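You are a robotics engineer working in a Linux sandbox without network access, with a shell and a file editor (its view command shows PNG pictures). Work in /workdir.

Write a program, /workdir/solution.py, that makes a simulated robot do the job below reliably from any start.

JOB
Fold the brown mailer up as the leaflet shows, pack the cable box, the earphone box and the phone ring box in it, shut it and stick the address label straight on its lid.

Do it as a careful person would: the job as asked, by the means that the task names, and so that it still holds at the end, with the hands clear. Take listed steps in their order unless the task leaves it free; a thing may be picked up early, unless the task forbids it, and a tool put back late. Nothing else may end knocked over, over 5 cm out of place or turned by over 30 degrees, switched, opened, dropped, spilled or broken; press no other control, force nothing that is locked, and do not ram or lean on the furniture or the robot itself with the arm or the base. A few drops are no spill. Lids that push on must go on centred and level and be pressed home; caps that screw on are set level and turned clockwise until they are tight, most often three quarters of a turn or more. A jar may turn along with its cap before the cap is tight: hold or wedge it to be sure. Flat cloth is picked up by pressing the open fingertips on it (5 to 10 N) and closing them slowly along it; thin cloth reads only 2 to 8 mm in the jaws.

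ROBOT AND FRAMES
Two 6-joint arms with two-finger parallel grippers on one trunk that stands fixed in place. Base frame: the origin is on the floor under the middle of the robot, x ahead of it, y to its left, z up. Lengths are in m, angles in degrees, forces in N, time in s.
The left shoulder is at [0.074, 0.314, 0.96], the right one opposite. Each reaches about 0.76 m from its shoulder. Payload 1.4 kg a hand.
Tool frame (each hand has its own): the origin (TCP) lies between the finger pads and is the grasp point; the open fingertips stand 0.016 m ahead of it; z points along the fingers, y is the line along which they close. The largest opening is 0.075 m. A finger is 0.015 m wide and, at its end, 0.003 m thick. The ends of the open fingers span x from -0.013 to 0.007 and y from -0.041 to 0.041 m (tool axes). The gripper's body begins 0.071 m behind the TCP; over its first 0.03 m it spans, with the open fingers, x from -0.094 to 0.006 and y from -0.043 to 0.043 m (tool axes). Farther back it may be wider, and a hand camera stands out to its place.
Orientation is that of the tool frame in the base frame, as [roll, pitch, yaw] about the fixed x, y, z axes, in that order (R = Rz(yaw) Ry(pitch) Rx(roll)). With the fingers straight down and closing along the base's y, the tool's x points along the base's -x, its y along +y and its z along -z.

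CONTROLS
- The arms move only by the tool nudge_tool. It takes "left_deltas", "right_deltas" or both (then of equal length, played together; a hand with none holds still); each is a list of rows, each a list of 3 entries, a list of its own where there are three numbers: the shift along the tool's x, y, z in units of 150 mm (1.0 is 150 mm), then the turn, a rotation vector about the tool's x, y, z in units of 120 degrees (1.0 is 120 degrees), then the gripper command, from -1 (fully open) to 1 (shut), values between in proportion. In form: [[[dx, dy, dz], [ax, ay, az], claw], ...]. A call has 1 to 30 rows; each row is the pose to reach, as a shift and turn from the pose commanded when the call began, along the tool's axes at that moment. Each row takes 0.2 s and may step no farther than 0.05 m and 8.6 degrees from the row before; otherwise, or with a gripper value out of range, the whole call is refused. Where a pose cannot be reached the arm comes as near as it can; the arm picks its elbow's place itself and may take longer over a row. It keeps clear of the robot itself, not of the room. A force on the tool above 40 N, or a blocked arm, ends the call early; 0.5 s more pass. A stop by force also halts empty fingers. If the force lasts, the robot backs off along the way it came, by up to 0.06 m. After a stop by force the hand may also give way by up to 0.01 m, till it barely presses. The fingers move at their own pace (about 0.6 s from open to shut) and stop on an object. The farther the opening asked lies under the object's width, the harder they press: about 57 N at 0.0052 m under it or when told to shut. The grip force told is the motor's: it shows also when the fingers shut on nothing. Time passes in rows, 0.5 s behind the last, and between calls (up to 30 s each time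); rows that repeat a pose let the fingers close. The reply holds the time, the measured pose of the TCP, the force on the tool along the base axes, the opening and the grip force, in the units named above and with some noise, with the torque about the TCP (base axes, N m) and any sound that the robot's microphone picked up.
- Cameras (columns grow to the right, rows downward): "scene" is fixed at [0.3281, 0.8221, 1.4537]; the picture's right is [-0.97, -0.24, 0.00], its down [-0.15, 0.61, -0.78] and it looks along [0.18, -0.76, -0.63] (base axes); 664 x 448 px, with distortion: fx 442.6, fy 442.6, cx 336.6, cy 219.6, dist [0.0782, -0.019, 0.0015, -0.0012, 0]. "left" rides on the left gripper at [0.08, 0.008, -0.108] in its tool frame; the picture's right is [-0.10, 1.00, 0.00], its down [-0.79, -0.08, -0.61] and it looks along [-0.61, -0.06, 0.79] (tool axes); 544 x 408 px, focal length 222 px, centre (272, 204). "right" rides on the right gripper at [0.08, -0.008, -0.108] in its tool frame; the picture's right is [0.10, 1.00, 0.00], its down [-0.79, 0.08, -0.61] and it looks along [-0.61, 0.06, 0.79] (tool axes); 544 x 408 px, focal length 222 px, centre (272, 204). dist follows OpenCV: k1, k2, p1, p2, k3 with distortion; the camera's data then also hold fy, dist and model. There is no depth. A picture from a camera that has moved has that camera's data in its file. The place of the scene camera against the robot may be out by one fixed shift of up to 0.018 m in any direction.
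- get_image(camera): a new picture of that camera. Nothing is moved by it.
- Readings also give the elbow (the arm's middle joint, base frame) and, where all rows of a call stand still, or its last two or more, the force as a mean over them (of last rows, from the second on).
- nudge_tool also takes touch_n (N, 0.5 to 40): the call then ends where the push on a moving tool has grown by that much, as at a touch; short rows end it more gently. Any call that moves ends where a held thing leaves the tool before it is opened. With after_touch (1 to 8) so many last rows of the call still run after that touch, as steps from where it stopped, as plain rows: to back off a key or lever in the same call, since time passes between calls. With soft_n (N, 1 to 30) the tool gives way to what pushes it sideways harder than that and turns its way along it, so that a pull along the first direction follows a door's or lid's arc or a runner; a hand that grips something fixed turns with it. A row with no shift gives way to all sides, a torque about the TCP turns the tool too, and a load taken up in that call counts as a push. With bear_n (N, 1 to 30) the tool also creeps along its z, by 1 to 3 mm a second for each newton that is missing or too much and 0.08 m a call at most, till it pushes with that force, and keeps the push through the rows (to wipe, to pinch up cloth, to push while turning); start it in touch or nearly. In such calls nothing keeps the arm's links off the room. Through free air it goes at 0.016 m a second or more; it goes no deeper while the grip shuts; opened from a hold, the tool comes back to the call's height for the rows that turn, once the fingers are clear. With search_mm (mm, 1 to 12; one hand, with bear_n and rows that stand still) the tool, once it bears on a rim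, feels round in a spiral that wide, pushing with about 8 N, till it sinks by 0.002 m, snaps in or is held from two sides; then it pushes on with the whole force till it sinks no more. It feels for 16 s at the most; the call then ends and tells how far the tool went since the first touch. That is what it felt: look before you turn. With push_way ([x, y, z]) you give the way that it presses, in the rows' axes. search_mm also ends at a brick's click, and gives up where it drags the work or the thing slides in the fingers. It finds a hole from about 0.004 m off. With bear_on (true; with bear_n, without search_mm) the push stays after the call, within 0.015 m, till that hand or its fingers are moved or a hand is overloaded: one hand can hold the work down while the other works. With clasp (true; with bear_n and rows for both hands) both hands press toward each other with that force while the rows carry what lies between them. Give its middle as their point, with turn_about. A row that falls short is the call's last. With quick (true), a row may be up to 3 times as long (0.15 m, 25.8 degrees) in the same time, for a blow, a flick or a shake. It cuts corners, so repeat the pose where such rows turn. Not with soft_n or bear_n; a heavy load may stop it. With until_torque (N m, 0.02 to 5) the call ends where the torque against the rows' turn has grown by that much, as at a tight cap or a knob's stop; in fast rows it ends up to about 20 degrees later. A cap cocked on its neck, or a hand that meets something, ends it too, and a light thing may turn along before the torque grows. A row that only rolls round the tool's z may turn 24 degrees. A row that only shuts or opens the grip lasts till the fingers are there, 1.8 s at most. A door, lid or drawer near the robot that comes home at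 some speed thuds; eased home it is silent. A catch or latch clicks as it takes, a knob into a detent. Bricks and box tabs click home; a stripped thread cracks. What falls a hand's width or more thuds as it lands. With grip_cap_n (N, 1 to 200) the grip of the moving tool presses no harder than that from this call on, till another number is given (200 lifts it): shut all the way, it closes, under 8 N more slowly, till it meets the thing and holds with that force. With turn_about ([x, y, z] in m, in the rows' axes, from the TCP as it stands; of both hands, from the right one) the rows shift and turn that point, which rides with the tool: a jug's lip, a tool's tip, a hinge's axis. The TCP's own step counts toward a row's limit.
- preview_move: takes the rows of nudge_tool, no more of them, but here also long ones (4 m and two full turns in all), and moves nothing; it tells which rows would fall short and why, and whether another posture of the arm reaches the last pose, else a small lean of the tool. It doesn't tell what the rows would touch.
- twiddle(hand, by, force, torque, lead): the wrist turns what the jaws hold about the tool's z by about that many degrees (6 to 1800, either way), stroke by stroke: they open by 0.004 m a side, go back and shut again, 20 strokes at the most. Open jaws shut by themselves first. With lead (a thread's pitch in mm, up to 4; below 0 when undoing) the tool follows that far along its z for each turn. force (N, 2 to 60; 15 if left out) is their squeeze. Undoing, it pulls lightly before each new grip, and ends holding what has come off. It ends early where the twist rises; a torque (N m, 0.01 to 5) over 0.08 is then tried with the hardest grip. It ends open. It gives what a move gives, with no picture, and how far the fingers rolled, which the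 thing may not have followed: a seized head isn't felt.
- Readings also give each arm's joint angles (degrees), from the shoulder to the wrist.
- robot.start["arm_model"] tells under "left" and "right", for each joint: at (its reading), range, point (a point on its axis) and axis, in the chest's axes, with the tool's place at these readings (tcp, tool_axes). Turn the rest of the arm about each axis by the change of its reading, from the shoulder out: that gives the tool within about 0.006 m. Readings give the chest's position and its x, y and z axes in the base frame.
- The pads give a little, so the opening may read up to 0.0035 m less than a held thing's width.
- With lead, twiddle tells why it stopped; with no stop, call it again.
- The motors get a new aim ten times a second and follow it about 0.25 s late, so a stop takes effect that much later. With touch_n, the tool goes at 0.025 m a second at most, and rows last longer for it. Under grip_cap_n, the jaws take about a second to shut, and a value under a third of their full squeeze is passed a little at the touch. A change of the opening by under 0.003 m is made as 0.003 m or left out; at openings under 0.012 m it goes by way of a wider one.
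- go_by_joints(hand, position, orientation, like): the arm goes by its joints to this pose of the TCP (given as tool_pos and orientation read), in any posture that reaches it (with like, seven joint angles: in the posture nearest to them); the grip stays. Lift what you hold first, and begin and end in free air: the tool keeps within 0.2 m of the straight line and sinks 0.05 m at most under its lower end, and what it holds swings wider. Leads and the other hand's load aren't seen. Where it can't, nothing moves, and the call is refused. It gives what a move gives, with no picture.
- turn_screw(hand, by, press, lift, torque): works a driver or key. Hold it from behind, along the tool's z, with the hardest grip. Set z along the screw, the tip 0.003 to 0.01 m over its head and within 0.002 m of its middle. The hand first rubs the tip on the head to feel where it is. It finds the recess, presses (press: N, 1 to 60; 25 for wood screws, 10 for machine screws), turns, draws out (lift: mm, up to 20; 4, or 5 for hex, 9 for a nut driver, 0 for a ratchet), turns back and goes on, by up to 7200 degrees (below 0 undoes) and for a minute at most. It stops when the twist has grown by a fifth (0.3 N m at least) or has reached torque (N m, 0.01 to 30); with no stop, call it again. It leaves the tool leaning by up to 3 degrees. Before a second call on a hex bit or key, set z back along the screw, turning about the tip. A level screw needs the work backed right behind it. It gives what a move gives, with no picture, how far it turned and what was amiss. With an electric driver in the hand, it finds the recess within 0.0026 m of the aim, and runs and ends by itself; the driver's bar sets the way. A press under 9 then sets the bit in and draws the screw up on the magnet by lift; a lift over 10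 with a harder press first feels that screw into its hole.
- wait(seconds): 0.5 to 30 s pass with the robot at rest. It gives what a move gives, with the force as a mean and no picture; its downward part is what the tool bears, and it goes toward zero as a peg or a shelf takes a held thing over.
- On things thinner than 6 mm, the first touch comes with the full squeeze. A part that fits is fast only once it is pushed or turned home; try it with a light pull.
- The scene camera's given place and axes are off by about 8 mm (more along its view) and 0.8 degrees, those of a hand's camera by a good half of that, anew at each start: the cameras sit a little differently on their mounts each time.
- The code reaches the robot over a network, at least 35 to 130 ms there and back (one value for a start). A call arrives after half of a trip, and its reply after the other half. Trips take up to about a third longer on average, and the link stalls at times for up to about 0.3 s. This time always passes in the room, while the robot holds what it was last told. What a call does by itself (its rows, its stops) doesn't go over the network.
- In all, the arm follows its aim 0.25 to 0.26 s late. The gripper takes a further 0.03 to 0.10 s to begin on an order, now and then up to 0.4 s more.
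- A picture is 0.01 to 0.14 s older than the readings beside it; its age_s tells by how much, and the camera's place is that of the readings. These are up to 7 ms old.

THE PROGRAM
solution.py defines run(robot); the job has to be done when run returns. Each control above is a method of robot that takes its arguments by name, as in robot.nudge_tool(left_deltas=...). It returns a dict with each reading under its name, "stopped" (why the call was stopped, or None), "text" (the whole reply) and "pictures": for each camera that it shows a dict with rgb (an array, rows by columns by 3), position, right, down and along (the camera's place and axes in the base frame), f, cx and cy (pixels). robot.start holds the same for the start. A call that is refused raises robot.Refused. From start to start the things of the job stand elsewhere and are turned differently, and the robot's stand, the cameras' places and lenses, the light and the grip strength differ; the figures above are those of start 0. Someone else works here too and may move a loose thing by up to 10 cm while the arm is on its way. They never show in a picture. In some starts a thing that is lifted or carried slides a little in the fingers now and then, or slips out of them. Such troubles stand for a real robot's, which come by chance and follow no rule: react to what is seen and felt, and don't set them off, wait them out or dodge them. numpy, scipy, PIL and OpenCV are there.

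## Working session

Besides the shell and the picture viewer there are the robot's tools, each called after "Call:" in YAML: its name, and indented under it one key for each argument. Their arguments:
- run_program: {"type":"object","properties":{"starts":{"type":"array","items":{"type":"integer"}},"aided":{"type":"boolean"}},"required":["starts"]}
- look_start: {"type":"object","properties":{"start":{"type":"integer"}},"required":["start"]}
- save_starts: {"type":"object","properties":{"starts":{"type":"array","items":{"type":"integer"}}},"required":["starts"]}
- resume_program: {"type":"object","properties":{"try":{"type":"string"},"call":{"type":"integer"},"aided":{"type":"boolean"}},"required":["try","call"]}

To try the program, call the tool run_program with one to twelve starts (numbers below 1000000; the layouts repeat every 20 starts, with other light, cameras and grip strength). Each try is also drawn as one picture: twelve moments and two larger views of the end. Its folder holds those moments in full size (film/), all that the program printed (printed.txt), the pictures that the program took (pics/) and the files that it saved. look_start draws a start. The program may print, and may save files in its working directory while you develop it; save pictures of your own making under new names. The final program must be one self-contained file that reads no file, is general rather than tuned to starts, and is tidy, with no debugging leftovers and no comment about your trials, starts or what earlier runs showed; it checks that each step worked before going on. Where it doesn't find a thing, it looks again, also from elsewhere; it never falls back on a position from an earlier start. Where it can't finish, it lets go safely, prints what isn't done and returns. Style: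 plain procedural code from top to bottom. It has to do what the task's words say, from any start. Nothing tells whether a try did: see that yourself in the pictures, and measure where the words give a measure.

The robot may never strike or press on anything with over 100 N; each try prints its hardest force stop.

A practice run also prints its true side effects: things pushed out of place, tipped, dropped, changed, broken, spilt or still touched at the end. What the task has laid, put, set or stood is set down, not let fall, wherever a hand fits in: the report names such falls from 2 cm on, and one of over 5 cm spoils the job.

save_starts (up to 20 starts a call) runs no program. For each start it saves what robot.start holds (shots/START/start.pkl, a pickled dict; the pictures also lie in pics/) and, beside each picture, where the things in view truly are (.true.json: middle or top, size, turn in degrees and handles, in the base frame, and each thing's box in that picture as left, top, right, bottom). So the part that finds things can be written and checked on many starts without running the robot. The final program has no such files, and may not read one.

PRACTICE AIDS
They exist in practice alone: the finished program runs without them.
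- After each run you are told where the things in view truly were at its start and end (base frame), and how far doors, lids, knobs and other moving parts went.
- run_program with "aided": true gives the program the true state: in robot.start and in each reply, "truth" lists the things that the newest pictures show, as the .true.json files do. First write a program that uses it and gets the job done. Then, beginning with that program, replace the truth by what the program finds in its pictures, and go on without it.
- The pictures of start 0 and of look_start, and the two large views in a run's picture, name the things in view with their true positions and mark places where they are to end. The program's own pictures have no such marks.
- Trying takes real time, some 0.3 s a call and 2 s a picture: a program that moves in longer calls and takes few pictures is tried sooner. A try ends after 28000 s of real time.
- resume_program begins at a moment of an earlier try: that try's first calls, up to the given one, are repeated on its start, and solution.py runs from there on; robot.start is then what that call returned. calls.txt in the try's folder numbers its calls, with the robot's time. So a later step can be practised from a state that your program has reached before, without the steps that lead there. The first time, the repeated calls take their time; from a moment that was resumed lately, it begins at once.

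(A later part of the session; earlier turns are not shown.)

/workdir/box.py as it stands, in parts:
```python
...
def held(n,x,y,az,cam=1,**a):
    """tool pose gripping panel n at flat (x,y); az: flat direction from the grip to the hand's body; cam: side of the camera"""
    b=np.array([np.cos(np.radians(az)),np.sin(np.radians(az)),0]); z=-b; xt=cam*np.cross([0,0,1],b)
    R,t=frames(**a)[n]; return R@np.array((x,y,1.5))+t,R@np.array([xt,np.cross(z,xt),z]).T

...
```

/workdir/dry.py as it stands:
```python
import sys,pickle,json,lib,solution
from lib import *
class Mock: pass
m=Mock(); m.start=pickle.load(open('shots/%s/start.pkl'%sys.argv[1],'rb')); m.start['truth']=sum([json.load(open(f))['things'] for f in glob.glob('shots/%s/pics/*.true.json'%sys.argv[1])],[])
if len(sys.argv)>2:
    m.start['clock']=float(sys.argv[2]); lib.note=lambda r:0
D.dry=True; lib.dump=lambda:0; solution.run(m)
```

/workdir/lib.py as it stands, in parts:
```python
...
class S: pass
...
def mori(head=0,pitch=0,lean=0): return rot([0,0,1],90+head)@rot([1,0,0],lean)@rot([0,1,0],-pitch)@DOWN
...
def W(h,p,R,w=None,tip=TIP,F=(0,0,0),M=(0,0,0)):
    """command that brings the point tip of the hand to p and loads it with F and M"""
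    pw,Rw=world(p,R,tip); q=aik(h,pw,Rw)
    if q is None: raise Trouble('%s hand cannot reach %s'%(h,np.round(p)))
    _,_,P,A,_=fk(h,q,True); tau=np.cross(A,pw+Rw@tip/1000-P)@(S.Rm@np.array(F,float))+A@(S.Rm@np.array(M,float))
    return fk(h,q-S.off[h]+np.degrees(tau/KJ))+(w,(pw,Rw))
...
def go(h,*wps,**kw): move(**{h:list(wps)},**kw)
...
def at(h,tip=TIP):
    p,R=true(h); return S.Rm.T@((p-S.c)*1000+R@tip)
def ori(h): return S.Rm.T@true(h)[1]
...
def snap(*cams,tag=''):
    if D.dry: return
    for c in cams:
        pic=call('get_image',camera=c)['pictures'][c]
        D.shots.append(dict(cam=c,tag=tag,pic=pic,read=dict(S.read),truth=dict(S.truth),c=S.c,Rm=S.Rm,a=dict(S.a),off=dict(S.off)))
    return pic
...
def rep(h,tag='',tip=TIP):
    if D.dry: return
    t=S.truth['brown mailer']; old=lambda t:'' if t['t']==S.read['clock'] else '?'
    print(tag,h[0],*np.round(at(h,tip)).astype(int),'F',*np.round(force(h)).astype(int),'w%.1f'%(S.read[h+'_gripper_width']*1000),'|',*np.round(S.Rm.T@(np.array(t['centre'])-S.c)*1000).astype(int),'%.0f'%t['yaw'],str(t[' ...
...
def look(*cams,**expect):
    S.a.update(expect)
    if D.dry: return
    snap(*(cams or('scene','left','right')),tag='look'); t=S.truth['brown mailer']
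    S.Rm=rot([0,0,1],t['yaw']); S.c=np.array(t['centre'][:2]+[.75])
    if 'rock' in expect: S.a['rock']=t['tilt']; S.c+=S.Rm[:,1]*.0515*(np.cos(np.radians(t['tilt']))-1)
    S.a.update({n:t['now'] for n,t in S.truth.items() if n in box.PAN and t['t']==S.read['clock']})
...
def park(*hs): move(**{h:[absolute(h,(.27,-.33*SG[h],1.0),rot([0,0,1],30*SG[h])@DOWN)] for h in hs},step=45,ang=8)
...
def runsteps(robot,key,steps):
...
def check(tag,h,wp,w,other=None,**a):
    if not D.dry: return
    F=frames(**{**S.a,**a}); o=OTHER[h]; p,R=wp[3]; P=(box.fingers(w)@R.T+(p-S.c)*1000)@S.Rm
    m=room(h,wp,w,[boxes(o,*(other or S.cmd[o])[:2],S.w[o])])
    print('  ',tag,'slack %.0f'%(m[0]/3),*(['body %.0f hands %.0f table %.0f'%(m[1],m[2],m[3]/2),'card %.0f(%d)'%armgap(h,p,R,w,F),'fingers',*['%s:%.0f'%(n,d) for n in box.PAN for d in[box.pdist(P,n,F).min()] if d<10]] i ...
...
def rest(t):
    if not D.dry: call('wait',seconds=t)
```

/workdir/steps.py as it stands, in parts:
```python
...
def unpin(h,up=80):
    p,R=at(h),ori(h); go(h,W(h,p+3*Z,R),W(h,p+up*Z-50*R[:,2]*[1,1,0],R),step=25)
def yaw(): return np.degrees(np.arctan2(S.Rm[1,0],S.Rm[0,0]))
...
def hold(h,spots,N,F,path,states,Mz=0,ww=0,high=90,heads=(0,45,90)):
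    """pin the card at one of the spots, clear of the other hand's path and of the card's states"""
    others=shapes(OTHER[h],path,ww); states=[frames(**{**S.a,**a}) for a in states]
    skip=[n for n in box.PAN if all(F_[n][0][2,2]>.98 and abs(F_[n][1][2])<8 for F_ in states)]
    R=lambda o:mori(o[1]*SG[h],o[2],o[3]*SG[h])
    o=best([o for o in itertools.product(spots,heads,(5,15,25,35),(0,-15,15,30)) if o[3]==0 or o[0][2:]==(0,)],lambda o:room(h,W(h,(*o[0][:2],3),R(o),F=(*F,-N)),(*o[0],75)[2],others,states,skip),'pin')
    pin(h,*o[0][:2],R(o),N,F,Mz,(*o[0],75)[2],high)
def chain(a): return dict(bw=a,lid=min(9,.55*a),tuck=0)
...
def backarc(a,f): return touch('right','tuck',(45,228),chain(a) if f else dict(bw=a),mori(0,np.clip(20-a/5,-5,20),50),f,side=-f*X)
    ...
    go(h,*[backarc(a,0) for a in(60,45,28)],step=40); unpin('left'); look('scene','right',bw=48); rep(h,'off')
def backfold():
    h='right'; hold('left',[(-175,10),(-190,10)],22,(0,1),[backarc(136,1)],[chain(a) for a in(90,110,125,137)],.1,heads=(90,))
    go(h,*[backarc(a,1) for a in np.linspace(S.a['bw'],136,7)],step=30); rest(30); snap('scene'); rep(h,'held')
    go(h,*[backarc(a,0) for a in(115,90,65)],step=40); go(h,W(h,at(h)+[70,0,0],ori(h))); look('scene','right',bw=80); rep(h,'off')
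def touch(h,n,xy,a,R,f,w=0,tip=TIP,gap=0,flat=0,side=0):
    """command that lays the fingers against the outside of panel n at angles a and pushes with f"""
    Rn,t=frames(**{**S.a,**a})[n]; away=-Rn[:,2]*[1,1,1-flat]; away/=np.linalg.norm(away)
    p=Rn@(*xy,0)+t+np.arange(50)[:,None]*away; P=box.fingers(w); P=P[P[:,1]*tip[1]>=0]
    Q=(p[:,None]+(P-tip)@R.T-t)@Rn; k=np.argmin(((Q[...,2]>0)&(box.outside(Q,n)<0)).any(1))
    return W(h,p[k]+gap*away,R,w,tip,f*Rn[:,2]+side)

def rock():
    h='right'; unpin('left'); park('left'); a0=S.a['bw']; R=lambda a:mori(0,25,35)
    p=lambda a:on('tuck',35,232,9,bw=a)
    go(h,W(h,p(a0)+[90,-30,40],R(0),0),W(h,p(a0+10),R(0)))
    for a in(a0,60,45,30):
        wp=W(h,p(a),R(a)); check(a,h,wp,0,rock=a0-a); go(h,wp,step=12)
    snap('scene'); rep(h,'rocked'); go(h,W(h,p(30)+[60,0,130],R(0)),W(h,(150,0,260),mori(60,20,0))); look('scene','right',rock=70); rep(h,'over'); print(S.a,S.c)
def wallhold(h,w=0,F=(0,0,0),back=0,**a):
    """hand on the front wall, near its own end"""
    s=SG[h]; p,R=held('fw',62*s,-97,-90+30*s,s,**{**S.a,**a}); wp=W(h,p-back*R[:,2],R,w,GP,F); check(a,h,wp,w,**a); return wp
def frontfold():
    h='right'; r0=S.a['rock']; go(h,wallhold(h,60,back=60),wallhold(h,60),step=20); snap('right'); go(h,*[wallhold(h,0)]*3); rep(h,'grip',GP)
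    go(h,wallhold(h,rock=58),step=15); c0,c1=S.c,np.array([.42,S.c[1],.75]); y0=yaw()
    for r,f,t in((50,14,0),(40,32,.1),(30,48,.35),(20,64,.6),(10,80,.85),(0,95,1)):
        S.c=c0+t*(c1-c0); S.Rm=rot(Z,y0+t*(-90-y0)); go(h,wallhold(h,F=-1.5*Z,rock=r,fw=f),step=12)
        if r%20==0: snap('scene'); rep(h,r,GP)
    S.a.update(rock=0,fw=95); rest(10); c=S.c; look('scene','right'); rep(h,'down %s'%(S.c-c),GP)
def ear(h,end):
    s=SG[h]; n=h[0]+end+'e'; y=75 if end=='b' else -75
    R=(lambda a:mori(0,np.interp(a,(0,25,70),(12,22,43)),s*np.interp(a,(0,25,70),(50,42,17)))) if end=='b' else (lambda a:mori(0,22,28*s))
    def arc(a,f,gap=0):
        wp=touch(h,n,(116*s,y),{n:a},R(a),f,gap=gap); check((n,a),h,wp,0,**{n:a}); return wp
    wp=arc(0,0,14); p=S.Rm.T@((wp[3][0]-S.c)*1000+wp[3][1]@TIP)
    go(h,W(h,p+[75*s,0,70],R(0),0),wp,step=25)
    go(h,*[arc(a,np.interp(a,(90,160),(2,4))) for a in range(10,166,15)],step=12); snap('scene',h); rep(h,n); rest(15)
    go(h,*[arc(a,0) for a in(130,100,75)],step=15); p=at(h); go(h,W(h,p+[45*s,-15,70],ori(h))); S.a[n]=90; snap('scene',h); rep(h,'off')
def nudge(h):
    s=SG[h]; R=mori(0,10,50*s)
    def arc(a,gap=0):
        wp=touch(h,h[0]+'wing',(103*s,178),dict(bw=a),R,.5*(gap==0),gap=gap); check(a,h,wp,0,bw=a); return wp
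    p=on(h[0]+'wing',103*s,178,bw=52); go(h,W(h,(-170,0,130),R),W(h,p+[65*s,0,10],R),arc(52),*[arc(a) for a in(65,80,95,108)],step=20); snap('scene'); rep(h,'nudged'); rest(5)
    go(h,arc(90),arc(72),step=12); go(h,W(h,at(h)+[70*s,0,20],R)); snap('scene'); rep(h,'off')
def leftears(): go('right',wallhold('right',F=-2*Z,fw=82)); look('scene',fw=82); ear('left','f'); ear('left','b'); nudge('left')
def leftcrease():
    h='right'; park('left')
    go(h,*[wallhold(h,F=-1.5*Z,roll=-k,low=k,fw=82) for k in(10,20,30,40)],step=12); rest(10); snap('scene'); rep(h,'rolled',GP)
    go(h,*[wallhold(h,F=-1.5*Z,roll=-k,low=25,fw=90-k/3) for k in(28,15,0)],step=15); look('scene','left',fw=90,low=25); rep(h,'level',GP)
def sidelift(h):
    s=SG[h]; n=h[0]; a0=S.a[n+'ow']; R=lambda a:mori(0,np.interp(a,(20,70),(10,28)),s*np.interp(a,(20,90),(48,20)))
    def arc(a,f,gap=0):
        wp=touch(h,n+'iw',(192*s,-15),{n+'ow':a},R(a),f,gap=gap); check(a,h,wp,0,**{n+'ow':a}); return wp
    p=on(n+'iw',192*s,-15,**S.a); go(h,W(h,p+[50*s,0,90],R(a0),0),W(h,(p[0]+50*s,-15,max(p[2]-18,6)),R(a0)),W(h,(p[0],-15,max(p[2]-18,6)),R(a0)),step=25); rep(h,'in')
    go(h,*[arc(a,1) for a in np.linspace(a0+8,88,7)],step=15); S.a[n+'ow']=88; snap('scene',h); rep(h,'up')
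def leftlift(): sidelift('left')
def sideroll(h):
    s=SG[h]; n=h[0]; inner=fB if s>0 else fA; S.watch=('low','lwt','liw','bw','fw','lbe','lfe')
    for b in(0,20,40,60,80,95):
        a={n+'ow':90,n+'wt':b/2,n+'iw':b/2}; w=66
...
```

```bash
cd /workdir && python3 - <<'E'
s=open('steps.py').read()
a=s.index('def backfold'); b=s.index('def touch')
s=s[:a]+'''def backfold():
    h='right'; R=mori(30,0,30); hold('left',[(-175,10),(-190,10)],24,(0,1),[backarc(130,1)],[chain(a) for a in(90,110,125,137,155)],.1,heads=(90,))
    down=[touch(h,n,(30,v),dict(bw=a),R,f) for n,v,a,f in(('tuck',228,130,1),('lid',180,132,1),('lid',135,134,1.5),('bw',100,136,4))]
    go(h,*[backarc(a,1) for a in np.linspace(S.a['bw'],120,6)],step=30); go(h,*down,step=15); snap('scene'); rep(h,'slid')
    go(h,*[touch(h,'bw',(30,100),dict(bw=a),R,f) for a,f in((145,8),(150,14),(156,22))],step=8); rest(3); snap('scene'); rep(h,'pressed'); rest(25); snap('scene'); rep(h,'held')
    go(h,*down[::-1],*[backarc(a,0) for a in(115,95,75)],step=25); go(h,W(h,at(h)+[70,0,0],ori(h))); look('scene','right',bw=89); rep(h,'off')
'''+s[b:]
a=s.index('def wallhold')
s=s[:a]+'''def wallhold(h,w=0,F=(0,0,0),back=0,**a):
    """hand on the front wall, near its own end"""
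    s=SG[h]; p,R=held('fw',50*s,-96,-90+38*s,s,**{**S.a,**a}); wp=W(h,p-back*R[:,2],R,w,GP,F); check(a,h,wp,w,**a); return wp
def wallgrip(h):
    go(h,wallhold(h,50,back=75),wallhold(h,50),step=25); go(h,*[wallhold(h,0)]*3); rep(h,'grip',GP)
def wallfree(h): go(h,*[wallhold(h,40)]*2,wallhold(h,40,back=75),step=20)
def frontfold():
    h='right'; wallgrip(h)
    go(h,wallhold(h,rock=58),step=15); c0,c1=S.c,np.array([.42,S.c[1],.75]); y0=yaw()
    for r,f,t in((50,14,0),(40,32,.1),(30,48,.35),(20,64,.6),(10,80,.85),(0,100,1)):
        S.c=c0+t*(c1-c0); S.Rm=rot(Z,y0+t*(-90-y0)); go(h,wallhold(h,F=-1.5*Z,rock=r,fw=f),step=12)
    S.a.update(rock=0,fw=100); rest(3); c=S.c; look('scene','right'); rep(h,'down %s'%(S.c-c),GP)
def frontpush():
    h='right'; R=mori(90,20,-20)
    def arc(a,f,gap=0):
        wp=touch(h,'fw',(10,-92),dict(fw=a),R,f,gap=gap); check(a,h,wp,0,fw=a); return wp
    hold('left',[(-165,0),(-175,0)],24,(0,-2),[arc(90,3),arc(140,3)],[dict(fw=137),dict(fw=60)],-.3,heads=(90,))
    S.a['fw']=65; wallfree(h); look('scene','right',fw=55); rep(h,'free'); a0=S.a['fw']
    go(h,W(h,(10,-115,85),R,0),arc(a0,0,14),step=15)
    go(h,*[arc(a,3+a/45) for a in np.linspace(a0+10,135,7)],*[arc(a,f) for a,f in((145,9),(150,16),(156,26))],step=10)
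    rest(25); snap('scene'); rep(h,'held'); go(h,*[arc(a,0) for a in(125,100,70)],step=15); go(h,W(h,at(h)+70*Z,R)); unpin('left'); park('left'); look(fw=89); rep(h,'off')
def ear(h,end):
    s=SG[h]; n=h[0]+end+'e'; y=75 if end=='b' else -75
    R=(lambda a:mori(0,np.interp(a,(0,25,70),(12,22,43)),s*np.interp(a,(0,25,70),(50,42,17)))) if end=='b' else (lambda a:mori(0,22,28*s))
    def arc(a,f,gap=0):
        wp=touch(h,n,(116*s,y),{n:a},R(a),f,gap=gap); check((n,a),h,wp,0,**{n:a}); return wp
    wp=arc(-16,0,12); p=S.Rm.T@((wp[3][0]-S.c)*1000+wp[3][1]@TIP)
    go(h,W(h,p+[75*s,0,70],R(0),0),wp,step=25)
    go(h,*[arc(a,np.interp(a,(90,160),(2,4))) for a in range(-5,166,17)],step=12); snap('scene',h); rep(h,n); rest(15)
    go(h,*[arc(a,0) for a in(130,100,75)],step=15); p=at(h); go(h,W(h,p+[45*s,-15,70],ori(h))); S.a[n]=92; snap('scene',h); rep(h,'off')
def nudge(h):
    s=SG[h]; R=mori(0,10,50*s)
    def arc(a,gap=0):
        wp=touch(h,h[0]+'wing',(103*s,178),dict(bw=a),R,.5*(gap==0),gap=gap); check(a,h,wp,0,bw=a); return wp
    p=on(h[0]+'wing',103*s,178,bw=60); go(h,W(h,(170*s,0,130),R),W(h,p+[65*s,0,10],R),arc(60),*[arc(a) for a in(75,88,100)],step=20)
    go(h,arc(90),arc(78),step=12); go(h,W(h,at(h)+[70*s,0,20],R)); snap('scene'); rep(h,'nudged')
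def ears(h):
    o=OTHER[h]; wallgrip(o)
    if h=='right': wallfree(h)
    go(o,wallhold(o,F=-2*Z,fw=82)); look('scene',fw=82); ear(h,'f'); ear(h,'b'); nudge(h)
def crease(h):
    o=OTHER[h]; s=SG[h]; n=h[0]+'ow'; park(h); f=82 if h=='left' else 88
    go(o,*[wallhold(o,F=-1.5*Z,roll=k*s,fw=f,**{n:k}) for k in(10,20,30,40)],step=12); rest(10); snap('scene'); rep(o,'rolled',GP)
    go(o,*[wallhold(o,F=-2*Z,roll=k*s,fw=f if k else 91,**{n:22}) for k in(28,15,0)],step=15); look('scene',h,fw=90,**{n:22}); rep(o,'level',GP)
def sidelift(h):
    s=SG[h]; n=h[0]; a0=S.a[n+'ow']; R=lambda a:mori(0,np.interp(a,(20,70),(10,28)),s*np.interp(a,(20,90),(48,20)))
    def arc(a,f,gap=0):
        wp=touch(h,n+'iw',(192*s,-15),{n+'ow':a},R(a),f,gap=gap); check(a,h,wp,0,**{n+'ow':a}); return wp
    p=on(n+'iw',192*s,-15,**S.a); go(h,W(h,p+[50*s,0,90],R(a0),0),W(h,(p[0]+50*s,-15,max(p[2]-22,6)),R(a0)),W(h,(p[0],-15,max(p[2]-22,6)),R(a0)),step=25)
    go(h,*[arc(a,1) for a in np.linspace(a0+8,88,7)],step=15); S.a[n+'ow']=88; snap('scene',h); rep(h,'up')
def sideroll(h):
    s=SG[h]; n=h[0]; o=OTHER[h]; inner=fB if s>0 else fA; S.watch=(n+'ow',n+'wt',n+'iw','bw','fw',n+'be',n+'fe')
    for b in(0,20,40,60,80,95):
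        a={n+'ow':90,n+'wt':b/2,n+'iw':b/2}; w=66
        wp=touch(h,n+'iw',(193*s,-5),a,mori(0,33,s*np.interp(b,(20,90),(20,10))),2.5,w,inner(w)); check((b,w),h,wp,w,**a); go(h,wp,step=10)
    snap('scene',o); rep(h,b,inner(w))
    for x,z,w,fz in((55,55,38,4),(64,50,27,5),(68,40,23,5),(68,25,23,4),(73,22,17,3),(77,22,13,3),(80,22,10,3),(83,22,0,3)):
        wp=W(h,(x*s,-5,z),mori(0,33,s*np.interp(z,(40,55),(0,10))),w,inner(w),(-s,0,-fz)); go(h,wp,wp,step=6)
        if w in(27,17,13,10,0): snap('scene',o); rep(h,(x,z,w),inner(w))
    rest(3); snap(h); go(h,*[W(h,(80*s,-5,25),mori(0,33,0),40)]*2); snap('scene',h,o); rep(h,'opened'); S.a.update({n+'ow':90,n+'wt':90,n+'iw':90}); S.watch=()
def step(f,*a):
    g=lambda:f(*a); g.__name__=' '.join([f.__name__,*a]); return g
def side(h): return [step(f,h) for f in(ears,crease,sidelift,sideroll)]
'''
open('steps.py','w').write(s)
E
cat > solution.py <<'E'
import sys; sys.path.insert(0,'/workdir')
from steps import *
def run(robot): runsteps(robot,'10',[square,tucklift,tuckpush,backfold,rock,frontfold,frontpush]+side('left'))
E
python3 dry.py 10 83.3 | awk '{ if ($0 ~ /slack/) { for(i=1;i<=NF;i++){ if(($i=="slack"||$i=="body"||$i=="hands"||$i=="table"||$i=="card") && $(i+1)+0<12) {print; break} } } else print }'
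```

```text
resumed /workdir/st/10_83.30.pkl 83.3
== backfold
  best pin ((-190, 10), 90, 35, 0) [133. 108. 218.  62.  36.]
== rock
{'rfe': 0.0, 'row': -0.0, 'rwt': 0.1, 'riw': -0.0, 'lfe': -1.4, 'rbe': 0.0, 'lwt': 0.1, 'liw': -0.0, 'low': 0.8, 'bw': 89, 'fw': np.float64(1.9756913354367214), 'lbe': -1.3, 'lid': 0.9, 'tuck': 0.1, 'rwing': 0.0, 'lwing': 0.0, 'rock': 70} [ 0.347 -0.038  0.75 ]
== frontfold
   {'rock': 0, 'fw': 100} slack 50 body 167 hands 305 table 51 card -7(8) fingers fw:-1 rfe:8
== frontpush
  best pin ((-175, 0), 90, 35, 0) [139. 138. 111.  62.  17.]
== ears left
   ('lfe', 97) slack 51 body 92 hands 65 table 50 card 11(2) fingers lfe:0
   ('lfe', 114) slack 52 body 88 hands 59 table 50 card 11(2) fingers lfe:1
   ('lfe', 100) slack 51 body 91 hands 73 table 50 card 11(2) fingers lfe:0
   ('lbe', -16) slack 44 body 225 hands 111 table 16 card 11(2) fingers
   ('lbe', -5) slack 43 body 197 hands 116 table 16 card 2(2) fingers lbe:0
   ('lbe', 12) slack 49 body 174 hands 116 table 21 card 1(2) fingers lbe:0
   ('lbe', 29) slack 59 body 150 hands 105 table 28 card -6(2) fingers lbe:0
   ('lbe', 46) slack 52 body 129 hands 87 table 37 card -9(2) fingers lbe:0
   ('lbe', 63) slack 48 body 114 hands 70 table 30 card -4(2) fingers lbe:1
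   ('lbe', 80) slack 48 body 108 hands 56 table 25 card 5(2) fingers lbe:1
   ('lbe', 97) slack 49 body 109 hands 47 table 25 card 6(2) fingers lbe:0 lfe:1
   ('lbe', 114) slack 51 body 114 hands 39 table 25 card 5(2) fingers lbe:1 lfe:0
   ('lbe', 131) slack 54 body 124 hands 28 table 25 card 2(2) fingers lbe:1 lfe:3
   ('lbe', 148) slack 57 body 135 hands 24 table 25 card -3(2) fingers lbe:1 lfe:5
   ('lbe', 165) slack 59 body 148 hands 29 table 25 card -9(2) fingers bw:8 lid:9 lbe:1 lfe:9 lwing:10
   ('lbe', 130) slack 53 body 113 hands 41 table 25 card 3(2) fingers lbe:0 lfe:3
   ('lbe', 100) slack 49 body 107 hands 55 table 25 card 6(2) fingers lbe:1 lfe:1
   ('lbe', 75) slack 47 body 110 hands 70 table 25 card 4(2) fingers lbe:-0
== crease left
== sidelift left
== sideroll left
   (40, 66) slack 54 body 104 hands 54 table 114 card 11(2) fingers liw:0
== end
```

Call:
resume_program:
  try: "041_start10"
  call: 44
  aided: true

```text
start 10: the program ran to its end; ended at 156 s after 33 calls; force stops 0; side effects: none; picture: runs/053_start10/film.png
truly, at the start (base frame, m): brown mailer middle [0.42, -0.037, 0.751], turned -96.0 degrees; cable box middle [0.519, 0.364, 0.762], turned 41.0 degrees; brown mailer inside top [0.424, -0.037, 0.753], turned -96.0 degrees; earphone box middle [0.568, 0.303, 0.762], turned 33.0 degrees; phone ring box middle [0.616, 0.242, 0.762], turned 44.0 degrees; address label middle [0.511, -0.415, 0.825], turned -90.0 degrees; brown mailer right front ear middle [0.33, -0.135, 0.751], turned to -0.0 degrees (shut 90.0, open 0.0); brown mailer front wall middle [0.34, -0.028, 0.751], turned to 0.0 degrees (shut 90.0, open 0.0); brown mailer right outer wall middle [0.407, -0.153, 0.751], turned to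 -0.0 degrees (shut 90.0, open 0.0); brown mailer right wall top middle [0.404, -0.185, 0.751], turned to -0.0 degrees (shut 90.0, open 0.0); brown mailer right inner wall middle [0.4, -0.217, 0.751], turned to -0.0 degrees (shut 90.0, open 0.0); brown mailer left front ear middle [0.353, 0.079, 0.751], turned to -0.0 degrees (shut 90.0, open 0.0); brown mailer right back ear middle [0.487, -0.152, 0.751], turned to 0.0 degrees (shut 90.0, open 0.0); brown mailer back wall middle [0.5, -0.045, 0.751], turned to -0.0 degrees (shut 90.0, open 0.0); brown mailer left outer wall middle [0.433, 0.08, 0.751], turned to -0.0 degrees (shut 90.0, open 0.0); brown mailer left wall top middle [0.436, 0.112, 0.751], turned to -0.0 degrees (shut 90.0, open 0.0)
truly, at the end (base frame, m): brown mailer middle [0.446, -0.052, 0.752], turned -45.0 degrees; cable box middle [0.519, 0.364, 0.762], turned 41.0 degrees; brown mailer inside top [0.449, -0.049, 0.753], turned -45.0 degrees; earphone box middle [0.568, 0.303, 0.762], turned 33.0 degrees; phone ring box middle [0.616, 0.242, 0.762], turned 44.0 degrees; address label middle [0.511, -0.415, 0.825], turned -90.0 degrees; brown mailer tuck flap middle [0.488, -0.01, 0.934], turned to 0.3 degrees (shut 90.0, open 0.0); brown mailer lid middle [0.488, -0.01, 0.859], turned to 8.5 degrees (shut 90.0, open 0.0); brown mailer front wall middle [0.39, -0.109, 0.752], turned to 0.0 degrees (shut 90.0, open 0.0); brown mailer right lid wing middle [0.558, -0.079, 0.859], turned to 0.0 degrees (shut 90.0, open 0.0); brown mailer right front ear middle [0.467, -0.184, 0.752], turned to 0.0 degrees (shut 90.0, open 0.0); brown mailer left lid wing middle [0.418, 0.059, 0.859], turned to 0.0 degrees (shut 90.0, open 0.0); brown mailer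 left front ear middle [0.314, -0.033, 0.752], turned to 0.1 degrees (shut 90.0, open 0.0); brown mailer back wall middle [0.485, -0.012, 0.78], turned to 81.9 degrees (shut 90.0, open 0.0); brown mailer right outer wall middle [0.53, -0.135, 0.752], turned to -0.0 degrees (shut 90.0, open 0.0); brown mailer right wall top middle [0.553, -0.157, 0.752], turned to 0.2 degrees (shut 90.0, open 0.0)
truly, parts that move: brown mailer right front ear turns from 90 (shut) to 0 (open) degrees: -0 at the start, -0 to -0 on the way, 0 at the end; brown mailer front wall turns from 90 (shut) to 0 (open) degrees: 0 at the start, 0 to 0 on the way, 0 at the end; brown mailer right outer wall turns from 90 (shut) to 0 (open) degrees: -0 at the start, -0 to 0.1 on the way, -0 at the end; brown mailer right wall top turns from 90 (shut) to 0 (open) degrees: -0 at the start, -0 to 0.2 on the way, 0.2 at the end; brown mailer right inner wall turns from 90 (shut) to 0 (open) degrees: -0 at the start, -0 to 0.1 on the way, 0.1 at the end; brown mailer left front ear turns from 90 (shut) to 0 (open) degrees: -0 at the start, -1.4 to 0.1 on the way, 0.1 at the end; brown mailer right back ear turns from 90 (shut) to 0 (open) degrees: 0 at the start, -78.7 to 0 on the way, -40.3 at the end; brown mailer back wall turns from 90 (shut) to 0 (open) degrees: -0 at the start, -0 to 162.6 on the way, 81.9 at the end
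resumed /workdir/st/10_83.30.pkl 83.3
== before backfold call 45
  best pin ((-190, 10), 90, 35, 0) [133. 108. 218.  62.  36.]
pin [ 0. -0. 15.] [-3. -5.  1.] l -197 2 0 F 1 3 22 w74.5 | 0 0 2 -91 0 | bw=39 fw=-2
slid r 30 1 50 F -1 1 4 w0.0 | 1 0 2 -91 0 | bw=138 lbe=-3 lid=6 rbe=-3
pressed r 33 -18 24 F -3 5 14 w0.0 | 1 0 2 -91 0 | bw=157 lbe=-55 lid=19 rbe=-56
held r 32 -19 19 F -2 5 15 w0.0 | 1 0 1 -91 0 | bw=163 lbe=-55? lid=15 rbe=-79
off r 114 113 172 F 0 1 0 w0.0 | 0 0 2 -91 0 | bw=102 fw=-2 lbe=-45 lid=11 rbe=-45
== before rock call 61
rocked r 35 202 99 F 1 -2 0 w0.0 | 11 99 2 -45 0 | bw=82 lbe=-43? lid=8 rbe=-40
over r 24 -168 260 F 0 0 -1 w0.0 | 0 0 2 -45 0 | bw=82 lbe=-43? lid=8 rbe=-40?
{'rfe': 0.0, 'row': -0.0, 'rwt': 0.2, 'riw': -0.0, 'lfe': 0.1, 'rbe': -45.2, 'lwt': -0.2, 'liw': 0.1, 'low': 0.0, 'bw': 81.9, 'fw': 0.0, 'lbe': -45.2, 'lid': 8.5, 'tuck': 0.3, 'rwing': 0.0, 'lwing': 0.0, 'rock': 0} [ 0.446 -0.052  0.75 ]
== before frontfold call 73
  !! ['right'] {'slack': -51, 'body': 53, 'hands': 99}
TROUBLE right hand would fall short: row 14, 15, 16 (row 14: joint 6 at its end (1 is at the shoulder); short by 0.008 m and 4.0 degrees; no clear posture reaches the last pose from here)
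```

```bash
cd /workdir && python3 - <<'E'
s=open('steps.py').read()
s=s.replace("""touch(h,n,(30,v),dict(bw=a),R,f) for n,v,a,f in(('tuck',228,130,1),('lid',180,132,1),('lid',135,134,1.5),('bw',100,136,4))]""","""touch(h,n,(30,v),dict(bw=a),R,f,side=.4*f*rot(X,a)@-Y) for n,v,a,f in(('tuck',228,128,1),('lid',180,129,1),('lid',135,130,1.2),('bw',88,131,2))]""")
s=s.replace("""touch(h,'bw',(30,100),dict(bw=a),R,f) for a,f in((145,8),(150,14),(156,22))]""","""touch(h,'bw',(30,94),dict(bw=a),R,f) for a,f in((140,6),(150,14),(156,22))]""")
a=s.index('def rock'); b=s.index('def wallhold')
s=s[:a]+'''def rock():
    h='right'; unpin('left'); park('left'); a0=S.a['bw']+.7*S.a['lid']; R=lambda a:mori(0,np.interp(a,(35,85),(28,3)),0)
    p=lambda a,d:on('tuck',0,261,bw=a)+rot(X,a)@[0,-d,np.interp(a,(45,95),(6,24))]
    go(h,W(h,(130,-10,235),mori(0,5,25),75),W(h,p(a0+12,-25),R(a0)),W(h,p(a0+12,15),R(a0)))
    for a in np.linspace(a0,30,6):
        wp=W(h,p(a,np.interp(a,(30,a0),(42,20))),R(a)); check(a,h,wp,75,rock=a0-a); go(h,wp,step=12)
    snap('scene'); rep(h,'rocked'); go(h,W(h,p(30,40)+[40,0,130],R(30)),W(h,(150,0,260),mori(60,20,0))); look('scene','right',rock=75); rep(h,'over')
'''+s[b:]
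open('steps.py','w').write(s)
E
cat > dr.sh <<'E'
python3 dry.py $1 $2 | awk '{ if ($0 ~ /slack/) { for(i=1;i<=NF;i++){ if(($i=="slack"||$i=="body"||$i=="hands"||$i=="table"||$i=="card") && $(i+1)+0<'${3:-8}') {print; break} } } else print }'
E
python3 dry.py 10 83.3 | grep -A8 "== rock"
```

```text
== rock
  !! ['right'] {'slack': 3, 'body': 95, 'hands': 99}
   89.63 slack 6 body 175 hands 206 table 255 card 45(2) fingers tuck:2
   77.704 slack 4 body 177 hands 207 table 249 card 46(2) fingers tuck:4
   65.77799999999999 slack 10 body 201 hands 207 table 233 card 49(2) fingers tuck:8
   53.852000000000004 slack 20 body 216 hands 223 table 207 card 52(2) fingers tuck:8
   41.926 slack 34 body 233 hands 240 table 174 card 58(2) fingers tuck:5
   30.0 slack 43 body 237 hands 243 table 135 card 68(2) fingers lid:6 tuck:5
== frontfold
```

```bash
cd /workdir && python3 - <<'E'
s=open('steps.py').read()
s=s.replace("gap=0,flat=0,side=0):","gap=0,flat=0,side=0,face=1):")
s=s.replace("away=-Rn[:,2]*[1,1,1-flat]","away=-face*Rn[:,2]*[1,1,1-flat]").replace("((Q[...,2]>0)&","((face*(Q[...,2]-1.5)>-1.5)&").replace("f*Rn[:,2]+side)","face*f*Rn[:,2]+side)")
a=s.index('def rock'); b=s.index('def wallhold')
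s=s[:a]+'''def rock():
    h='right'; unpin('left'); park('left'); a0=S.a['bw']+.7*S.a['lid']; R=lambda a:mori(0,np.interp(a,(35,85),(28,14)),0)
    def arc(a,v,gap=0):
        wp=touch(h,'tuck',(0,v),dict(bw=a,lid=0),R(a),0,60,gap=gap,face=-1); check(a,h,wp,60,rock=a0-a); return wp
    go(h,W(h,(120,-20,225),mori(0,14,25),60),arc(a0+8,262,35),arc(a0+8,243,5))
    go(h,*[arc(a,np.interp(a,(30,a0),(220,240))) for a in np.linspace(a0,30,6)],step=12)
    snap('scene'); rep(h,'rocked'); go(h,W(h,at(h)+[40,0,110],R(30)),W(h,(150,0,250),mori(60,20,0))); look('scene','right',rock=75); rep(h,'over')
'''+s[b:]
open('steps.py','w').write(s)
E
python3 dry.py 10 83.3 | grep -A10 "== rock"
```

```text
== rock
   97.63 slack 19 body 173 hands 182 table 266 card 68(2) fingers
   97.63 slack 22 body 168 hands 196 table 249 card 48(2) fingers tuck:3
   89.63 slack 19 body 170 hands 206 table 250 card 47(2) fingers tuck:1
   77.704 slack 19 body 171 hands 206 table 243 card 46(2) fingers tuck:0
   65.77799999999999 slack 22 body 191 hands 207 table 225 card 44(2) fingers tuck:0
   53.852000000000004 slack 29 body 215 hands 224 table 201 card 48(2) fingers tuck:1
   41.926 slack 37 body 233 hands 240 table 167 card 55(2) fingers lid:8 tuck:0
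   30.0 slack 43 body 238 hands 245 table 132 card 64(2) fingers lid:3 tuck:0
== frontfold
   {} slack 49 body 147 hands 323 table 210 card 80(2) fingers
```

Call:
resume_program:
  try: "041_start10"
  call: 44
  aided: true

```text
start 10: the program ran to its end; ended at 156 s after 30 calls; force stops 0; side effects: none; picture: runs/054_start10/film.png
truly, at the start (base frame, m): brown mailer middle [0.42, -0.037, 0.751], turned -96.0 degrees; cable box middle [0.519, 0.364, 0.762], turned 41.0 degrees; brown mailer inside top [0.424, -0.037, 0.753], turned -96.0 degrees; earphone box middle [0.568, 0.303, 0.762], turned 33.0 degrees; phone ring box middle [0.616, 0.242, 0.762], turned 44.0 degrees; address label middle [0.511, -0.415, 0.825], turned -90.0 degrees; brown mailer right front ear middle [0.33, -0.135, 0.751], turned to -0.0 degrees (shut 90.0, open 0.0); brown mailer front wall middle [0.34, -0.028, 0.751], turned to 0.0 degrees (shut 90.0, open 0.0); brown mailer right outer wall middle [0.407, -0.153, 0.751], turned to -0.0 degrees (shut 90.0, open 0.0); brown mailer right wall top middle [0.404, -0.185, 0.751], turned to -0.0 degrees (shut 90.0, open 0.0); brown mailer right inner wall middle [0.4, -0.217, 0.751], turned to -0.0 degrees (shut 90.0, open 0.0); brown mailer left front ear middle [0.353, 0.079, 0.751], turned to -0.0 degrees (shut 90.0, open 0.0); brown mailer right back ear middle [0.487, -0.152, 0.751], turned to 0.0 degrees (shut 90.0, open 0.0); brown mailer back wall middle [0.5, -0.045, 0.751], turned to -0.0 degrees (shut 90.0, open 0.0); brown mailer left outer wall middle [0.433, 0.08, 0.751], turned to -0.0 degrees (shut 90.0, open 0.0); brown mailer left wall top middle [0.436, 0.112, 0.751], turned to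 -0.0 degrees (shut 90.0, open 0.0)
truly, at the end (base frame, m): brown mailer middle [0.351, -0.039, 0.752], turned -93.0 degrees; cable box middle [0.519, 0.364, 0.762], turned 41.0 degrees; brown mailer inside top [0.355, -0.039, 0.753], turned -93.0 degrees; earphone box middle [0.568, 0.303, 0.762], turned 33.0 degrees; phone ring box middle [0.616, 0.242, 0.762], turned 44.0 degrees; address label middle [0.511, -0.415, 0.825], turned -90.0 degrees; brown mailer right lid wing middle [0.406, -0.14, 0.859], turned to 0.0 degrees (shut 90.0, open 0.0); brown mailer tuck flap middle [0.417, -0.042, 0.934], turned to 0.1 degrees (shut 90.0, open 0.0); brown mailer lid middle [0.411, -0.042, 0.859], turned to -0.5 degrees (shut 90.0, open 0.0); brown mailer right back ear middle [0.412, -0.145, 0.778], turned to -36.2 degrees (shut 90.0, open 0.0); brown mailer right wall top middle [0.343, -0.189, 0.752], turned to -0.0 degrees (shut 90.0, open 0.0); brown mailer right inner wall middle [0.342, -0.22, 0.752], turned to -0.0 degrees (shut 90.0, open 0.0); brown mailer right outer wall middle [0.345, -0.156, 0.752], turned to 0.0 degrees (shut 90.0, open 0.0); brown mailer right front ear middle [0.266, -0.142, 0.751], turned to -0.0 degrees (shut 90.0, open 0.0); brown mailer back wall middle [0.404, -0.042, 0.781], turned to 85.9 degrees (shut 90.0, open 0.0); brown mailer left lid wing middle [0.416, 0.056, 0.859], turned to 0.0 degrees (shut 90.0, open 0.0)
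truly, parts that move: brown mailer right front ear turns from 90 (shut) to 0 (open) degrees: -0 at the start, -0 to -0 on the way, -0 at the end; brown mailer front wall turns from 90 (shut) to 0 (open) degrees: 0 at the start, 0 to 0 on the way, 0 at the end; brown mailer right outer wall turns from 90 (shut) to 0 (open) degrees: -0 at the start, -0 to -0 on the way, 0 at the end; brown mailer right wall top turns from 90 (shut) to 0 (open) degrees: -0 at the start, -0 to 0.1 on the way, -0 at the end; brown mailer right inner wall turns from 90 (shut) to 0 (open) degrees: -0 at the start, -0 to 0.1 on the way, -0 at the end; brown mailer left front ear turns from 90 (shut) to 0 (open) degrees: -0 at the start, -1.4 to -0 on the way, -1.4 at the end; brown mailer right back ear turns from 90 (shut) to 0 (open) degrees: 0 at the start, -77 to 0 on the way, -36.2 at the end; brown mailer back wall turns from 90 (shut) to 0 (open) degrees: -0 at the start, -0 to 162 on the way, 85.9 at the end
resumed /workdir/st/10_83.30.pkl 83.3
== before backfold call 45
  best pin ((-190, 10), 90, 35, 0) [133. 108. 218.  62.  36.]
pin [ 1.  0. 15.] [-2. -4.  1.] l -196 3 0 F 1 2 22 w74.5 | 0 0 2 -91 0 | bw=39 fw=-2
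slid r 30 27 38 F 0 -2 3 w0.0 | 1 0 2 -91 0 | bw=129 fw=-2?
pressed r 32 10 21 F -2 8 16 w0.0 | 1 -1 1 -92 0 | bw=150 lbe=-32 rbe=-32
held r 32 4 14 F -2 8 16 w0.0 | 1 -2 1 -92 0 | bw=162 lbe=-77 rbe=-77
off r 113 119 172 F 0 0 1 w0.0 | 0 0 2 -92 0 | bw=99 lbe=-44 lid=2 rbe=-44
== before rock call 61
rocked r -3 195 88 F 1 -2 -1 w59.9 | 2 40 65 -92 54 | bw=82 lbe=-38 rbe=-37
over r 149 -4 249 F 0 0 0 w59.9 | 0 0 2 -93 0 | bw=86 fw=-2 lbe=-38? rbe=-36
== before frontfold call 70
  !! ['right'] {'slack': -81, 'body': -52, 'hands': 99}
TROUBLE right hand would fall short: row 9, 10, 11, 12, 13, 14, 15, 16, 17, 18, 19 (row 9: joint 3 at its end (1 is at the shoulder); short by 0.017 m and 5.0 degrees; no clear posture reaches the last pose f
```

```bash
cd /workdir && python3 - <<'E'
s=open('steps.py').read()
a=s.index('def backfold'); b=s.index('def touch')
s=s[:a]+'''def backfold():
    h='right'; hold('left',[(-175,10),(-190,10)],22,(0,1),[backarc(136,1)],[chain(a) for a in(90,110,125,137)],.1,heads=(90,))
    go(h,*[backarc(a,1) for a in np.linspace(S.a['bw'],136,7)],step=30); rest(15); snap('scene'); rep(h,'held')
    go(h,*[backarc(a,0) for a in(115,90,62)],step=40); go(h,W(h,at(h)+[70,0,0],ori(h))); look('scene','right',bw=78); rep(h,'off')
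def backpress():
    h='right'; R=mori(30,0,30); hold('left',[(-175,0),(-190,0)],24,(0,0),[backarc(130,1),wallhold(h)],[chain(a) for a in(90,110,125,137,155)],0,heads=(90,))
    S.a['fw']=65; wallfree(h); look('scene','right',fw=55); rep(h,'free'); a0=S.a['bw']-10
    down=[touch(h,n,(30,v),dict(bw=a),R,f,side=.4*f*rot(X,a)@-Y) for n,v,a,f in(('tuck',228,128,1),('lid',180,129,1),('lid',135,130,1.2),('bw',90,131,2))]
    p=on('tuck',45,228,bw=a0); go(h,W(h,(160,20,170),mori(0,15,40),0),W(h,p+[70,8,0],mori(0,10,50)),backarc(a0,0))
    go(h,*[backarc(a,1) for a in np.linspace(a0+12,120,5)],step=30); go(h,*down,step=15)
    go(h,*[touch(h,'bw',(30,96),dict(bw=a),R,f) for a,f in((140,6),(150,14),(156,22))],step=8); rest(3); snap('scene'); rep(h,'pressed'); rest(22); snap('scene'); rep(h,'held')
    go(h,*down[::-1],*[backarc(a,0) for a in(115,95,80)],step=25); go(h,W(h,at(h)+[80,0,0],ori(h))); look('scene','right',bw=95); rep(h,'off')
'''+s[b:]
s=s.replace("""    hold('left',[(-165,0),(-175,0)],24,(0,-2),[arc(90,3),arc(140,3)],[dict(fw=137),dict(fw=60)],-.3,heads=(90,))
    S.a['fw']=65; wallfree(h); look('scene','right',fw=55); rep(h,'free'); a0=S.a['fw']
    go(h,W(h,(10,-115,85),R,0)""","""    a0=S.a['fw']; go(h,W(h,(170,-30,180),mori(45,15,20)),W(h,(10,-115,85),R,0)""")
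s=s.replace("wp=arc(-16,0,12); p=","a0=S.a[n]; wp=arc(a0,0,12); p=").replace("for a in range(-5,166,17)]","for a in np.linspace(a0+10,166,12)]")
open('steps.py','w').write(s)
E
sed -i 's/frontfold,frontpush/frontfold,backpress,frontpush/' solution.py; sh dr.sh 10 83.3
```

```text
resumed /workdir/st/10_83.30.pkl 83.3
== backfold
  best pin ((-190, 10), 90, 35, 0) [133. 112. 208.  62.  36.]
== rock
== frontfold
== backpress
  best pin ((-190, 0), 90, 35, 0) [129. 154. 183.  62.  36.]
== frontpush
== ears left
   {} slack 53 body 152 hands 309 table 57 card 7(8) fingers
   {} slack 53 body 152 hands 309 table 57 card 7(8) fingers fw:-1 rfe:8
   ('lfe', np.float64(51.52727272727273)) slack 48 body 91 hands 81 table 49 card 7(2) fingers lfe:0
   ('lfe', np.float64(65.83636363636364)) slack 49 body 93 hands 76 table 49 card 4(2) fingers lfe:1
   ('lfe', np.float64(80.14545454545454)) slack 50 body 93 hands 71 table 50 card 2(2) fingers lfe:0
   ('lfe', np.float64(94.45454545454545)) slack 51 body 92 hands 66 table 50 card 2(2) fingers lfe:1
   ('lfe', np.float64(108.76363636363637)) slack 52 body 89 hands 60 table 50 card 0(2) fingers lfe:0
   ('lfe', np.float64(123.07272727272728)) slack 52 body 84 hands 55 table 50 card 1(2) fingers lfe:0
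   ('lfe', np.float64(137.38181818181818)) slack 52 body 77 hands 52 table 49 card 5(2) fingers fw:9 lfe:1
   ('lfe', np.float64(151.6909090909091)) slack 52 body 70 hands 51 table 49 card 7(2) fingers fw:6 lfe:1
   ('lfe', 130) slack 53 body 89 hands 60 table 49 card 3(2) fingers lfe:0
   ('lfe', 100) slack 51 body 91 hands 73 table 50 card 1(2) fingers lfe:0
   ('lfe', 75) slack 49 body 89 hands 83 table 49 card 3(2) fingers lfe:1
   ('lbe', np.float64(8.7)) slack 47 body 174 hands 116 table 20 card 1(2) fingers lbe:0
   ('lbe', np.float64(23.0)) slack 55 body 154 hands 110 table 24 card -4(2) fingers lbe:1
   ('lbe', np.float64(37.3)) slack 54 body 136 hands 96 table 32 card -10(2) fingers lbe:1
   ('lbe', np.float64(51.60000000000001)) slack 50 body 120 hands 79 table 37 card -8(2) fingers lbe:1
   ('lbe', np.float64(65.9)) slack 47 body 109 hands 68 table 25 card -9(2) fingers lbe:0
   ('lbe', np.float64(80.2)) slack 47 body 105 hands 57 table 22 card -4(2) fingers lbe:1 lfe:9
   ('lbe', np.float64(94.50000000000001)) slack 48 body 106 hands 45 table 22 card -2(2) fingers lbe:0 lfe:0
   ('lbe', np.float64(108.80000000000001)) slack 50 body 110 hands 43 table 22 card -2(2) fingers lbe:0 lfe:1
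   ('lbe', np.float64(123.10000000000001)) slack 52 body 118 hands 32 table 22 card -4(2) fingers lbe:0 lfe:2
   ('lbe', np.float64(137.4)) slack 55 body 127 hands 26 table 22 card -8(2) fingers lbe:1 lfe:1
   ('lbe', np.float64(151.7)) slack 57 body 137 hands 22 table 23 card -11(2) fingers lid:8 lbe:0 lfe:3 lwing:5
   ('lbe', np.float64(166.0)) slack 59 body 146 hands 27 table 23 card -12(2) fingers bw:6 lid:1 lbe:1 lfe:7 lwing:-1
   ('lbe', 130) slack 52 body 110 hands 39 table 22 card -6(2) fingers lbe:1 lfe:1
   ('lbe', 100) slack 48 body 104 hands 56 table 21 card -2(2) fingers lbe:1 lfe:-1
   ('lbe', 75) slack 47 body 108 hands 71 table 22 card -4(2) fingers lbe:0
== crease left
   {'roll': 0, 'fw': 91, 'low': 22} slack 54 body 151 hands 314 table 56 card 2(8) fingers fw:-1 rfe:8
== sidelift left
== sideroll left
   (40, 66) slack 54 body 104 hands 54 table 114 card 1(2) fingers liw:0
   (60, 66) slack 57 body 99 hands 45 table 108 card -4(2) fingers liw:1
   (80, 66) slack 59 body 92 hands 42 table 97 card -2(2) fingers liw:0
   (95, 66) slack 60 body 87 hands 43 table 88 card -2(2) fingers liw:1
== end
```

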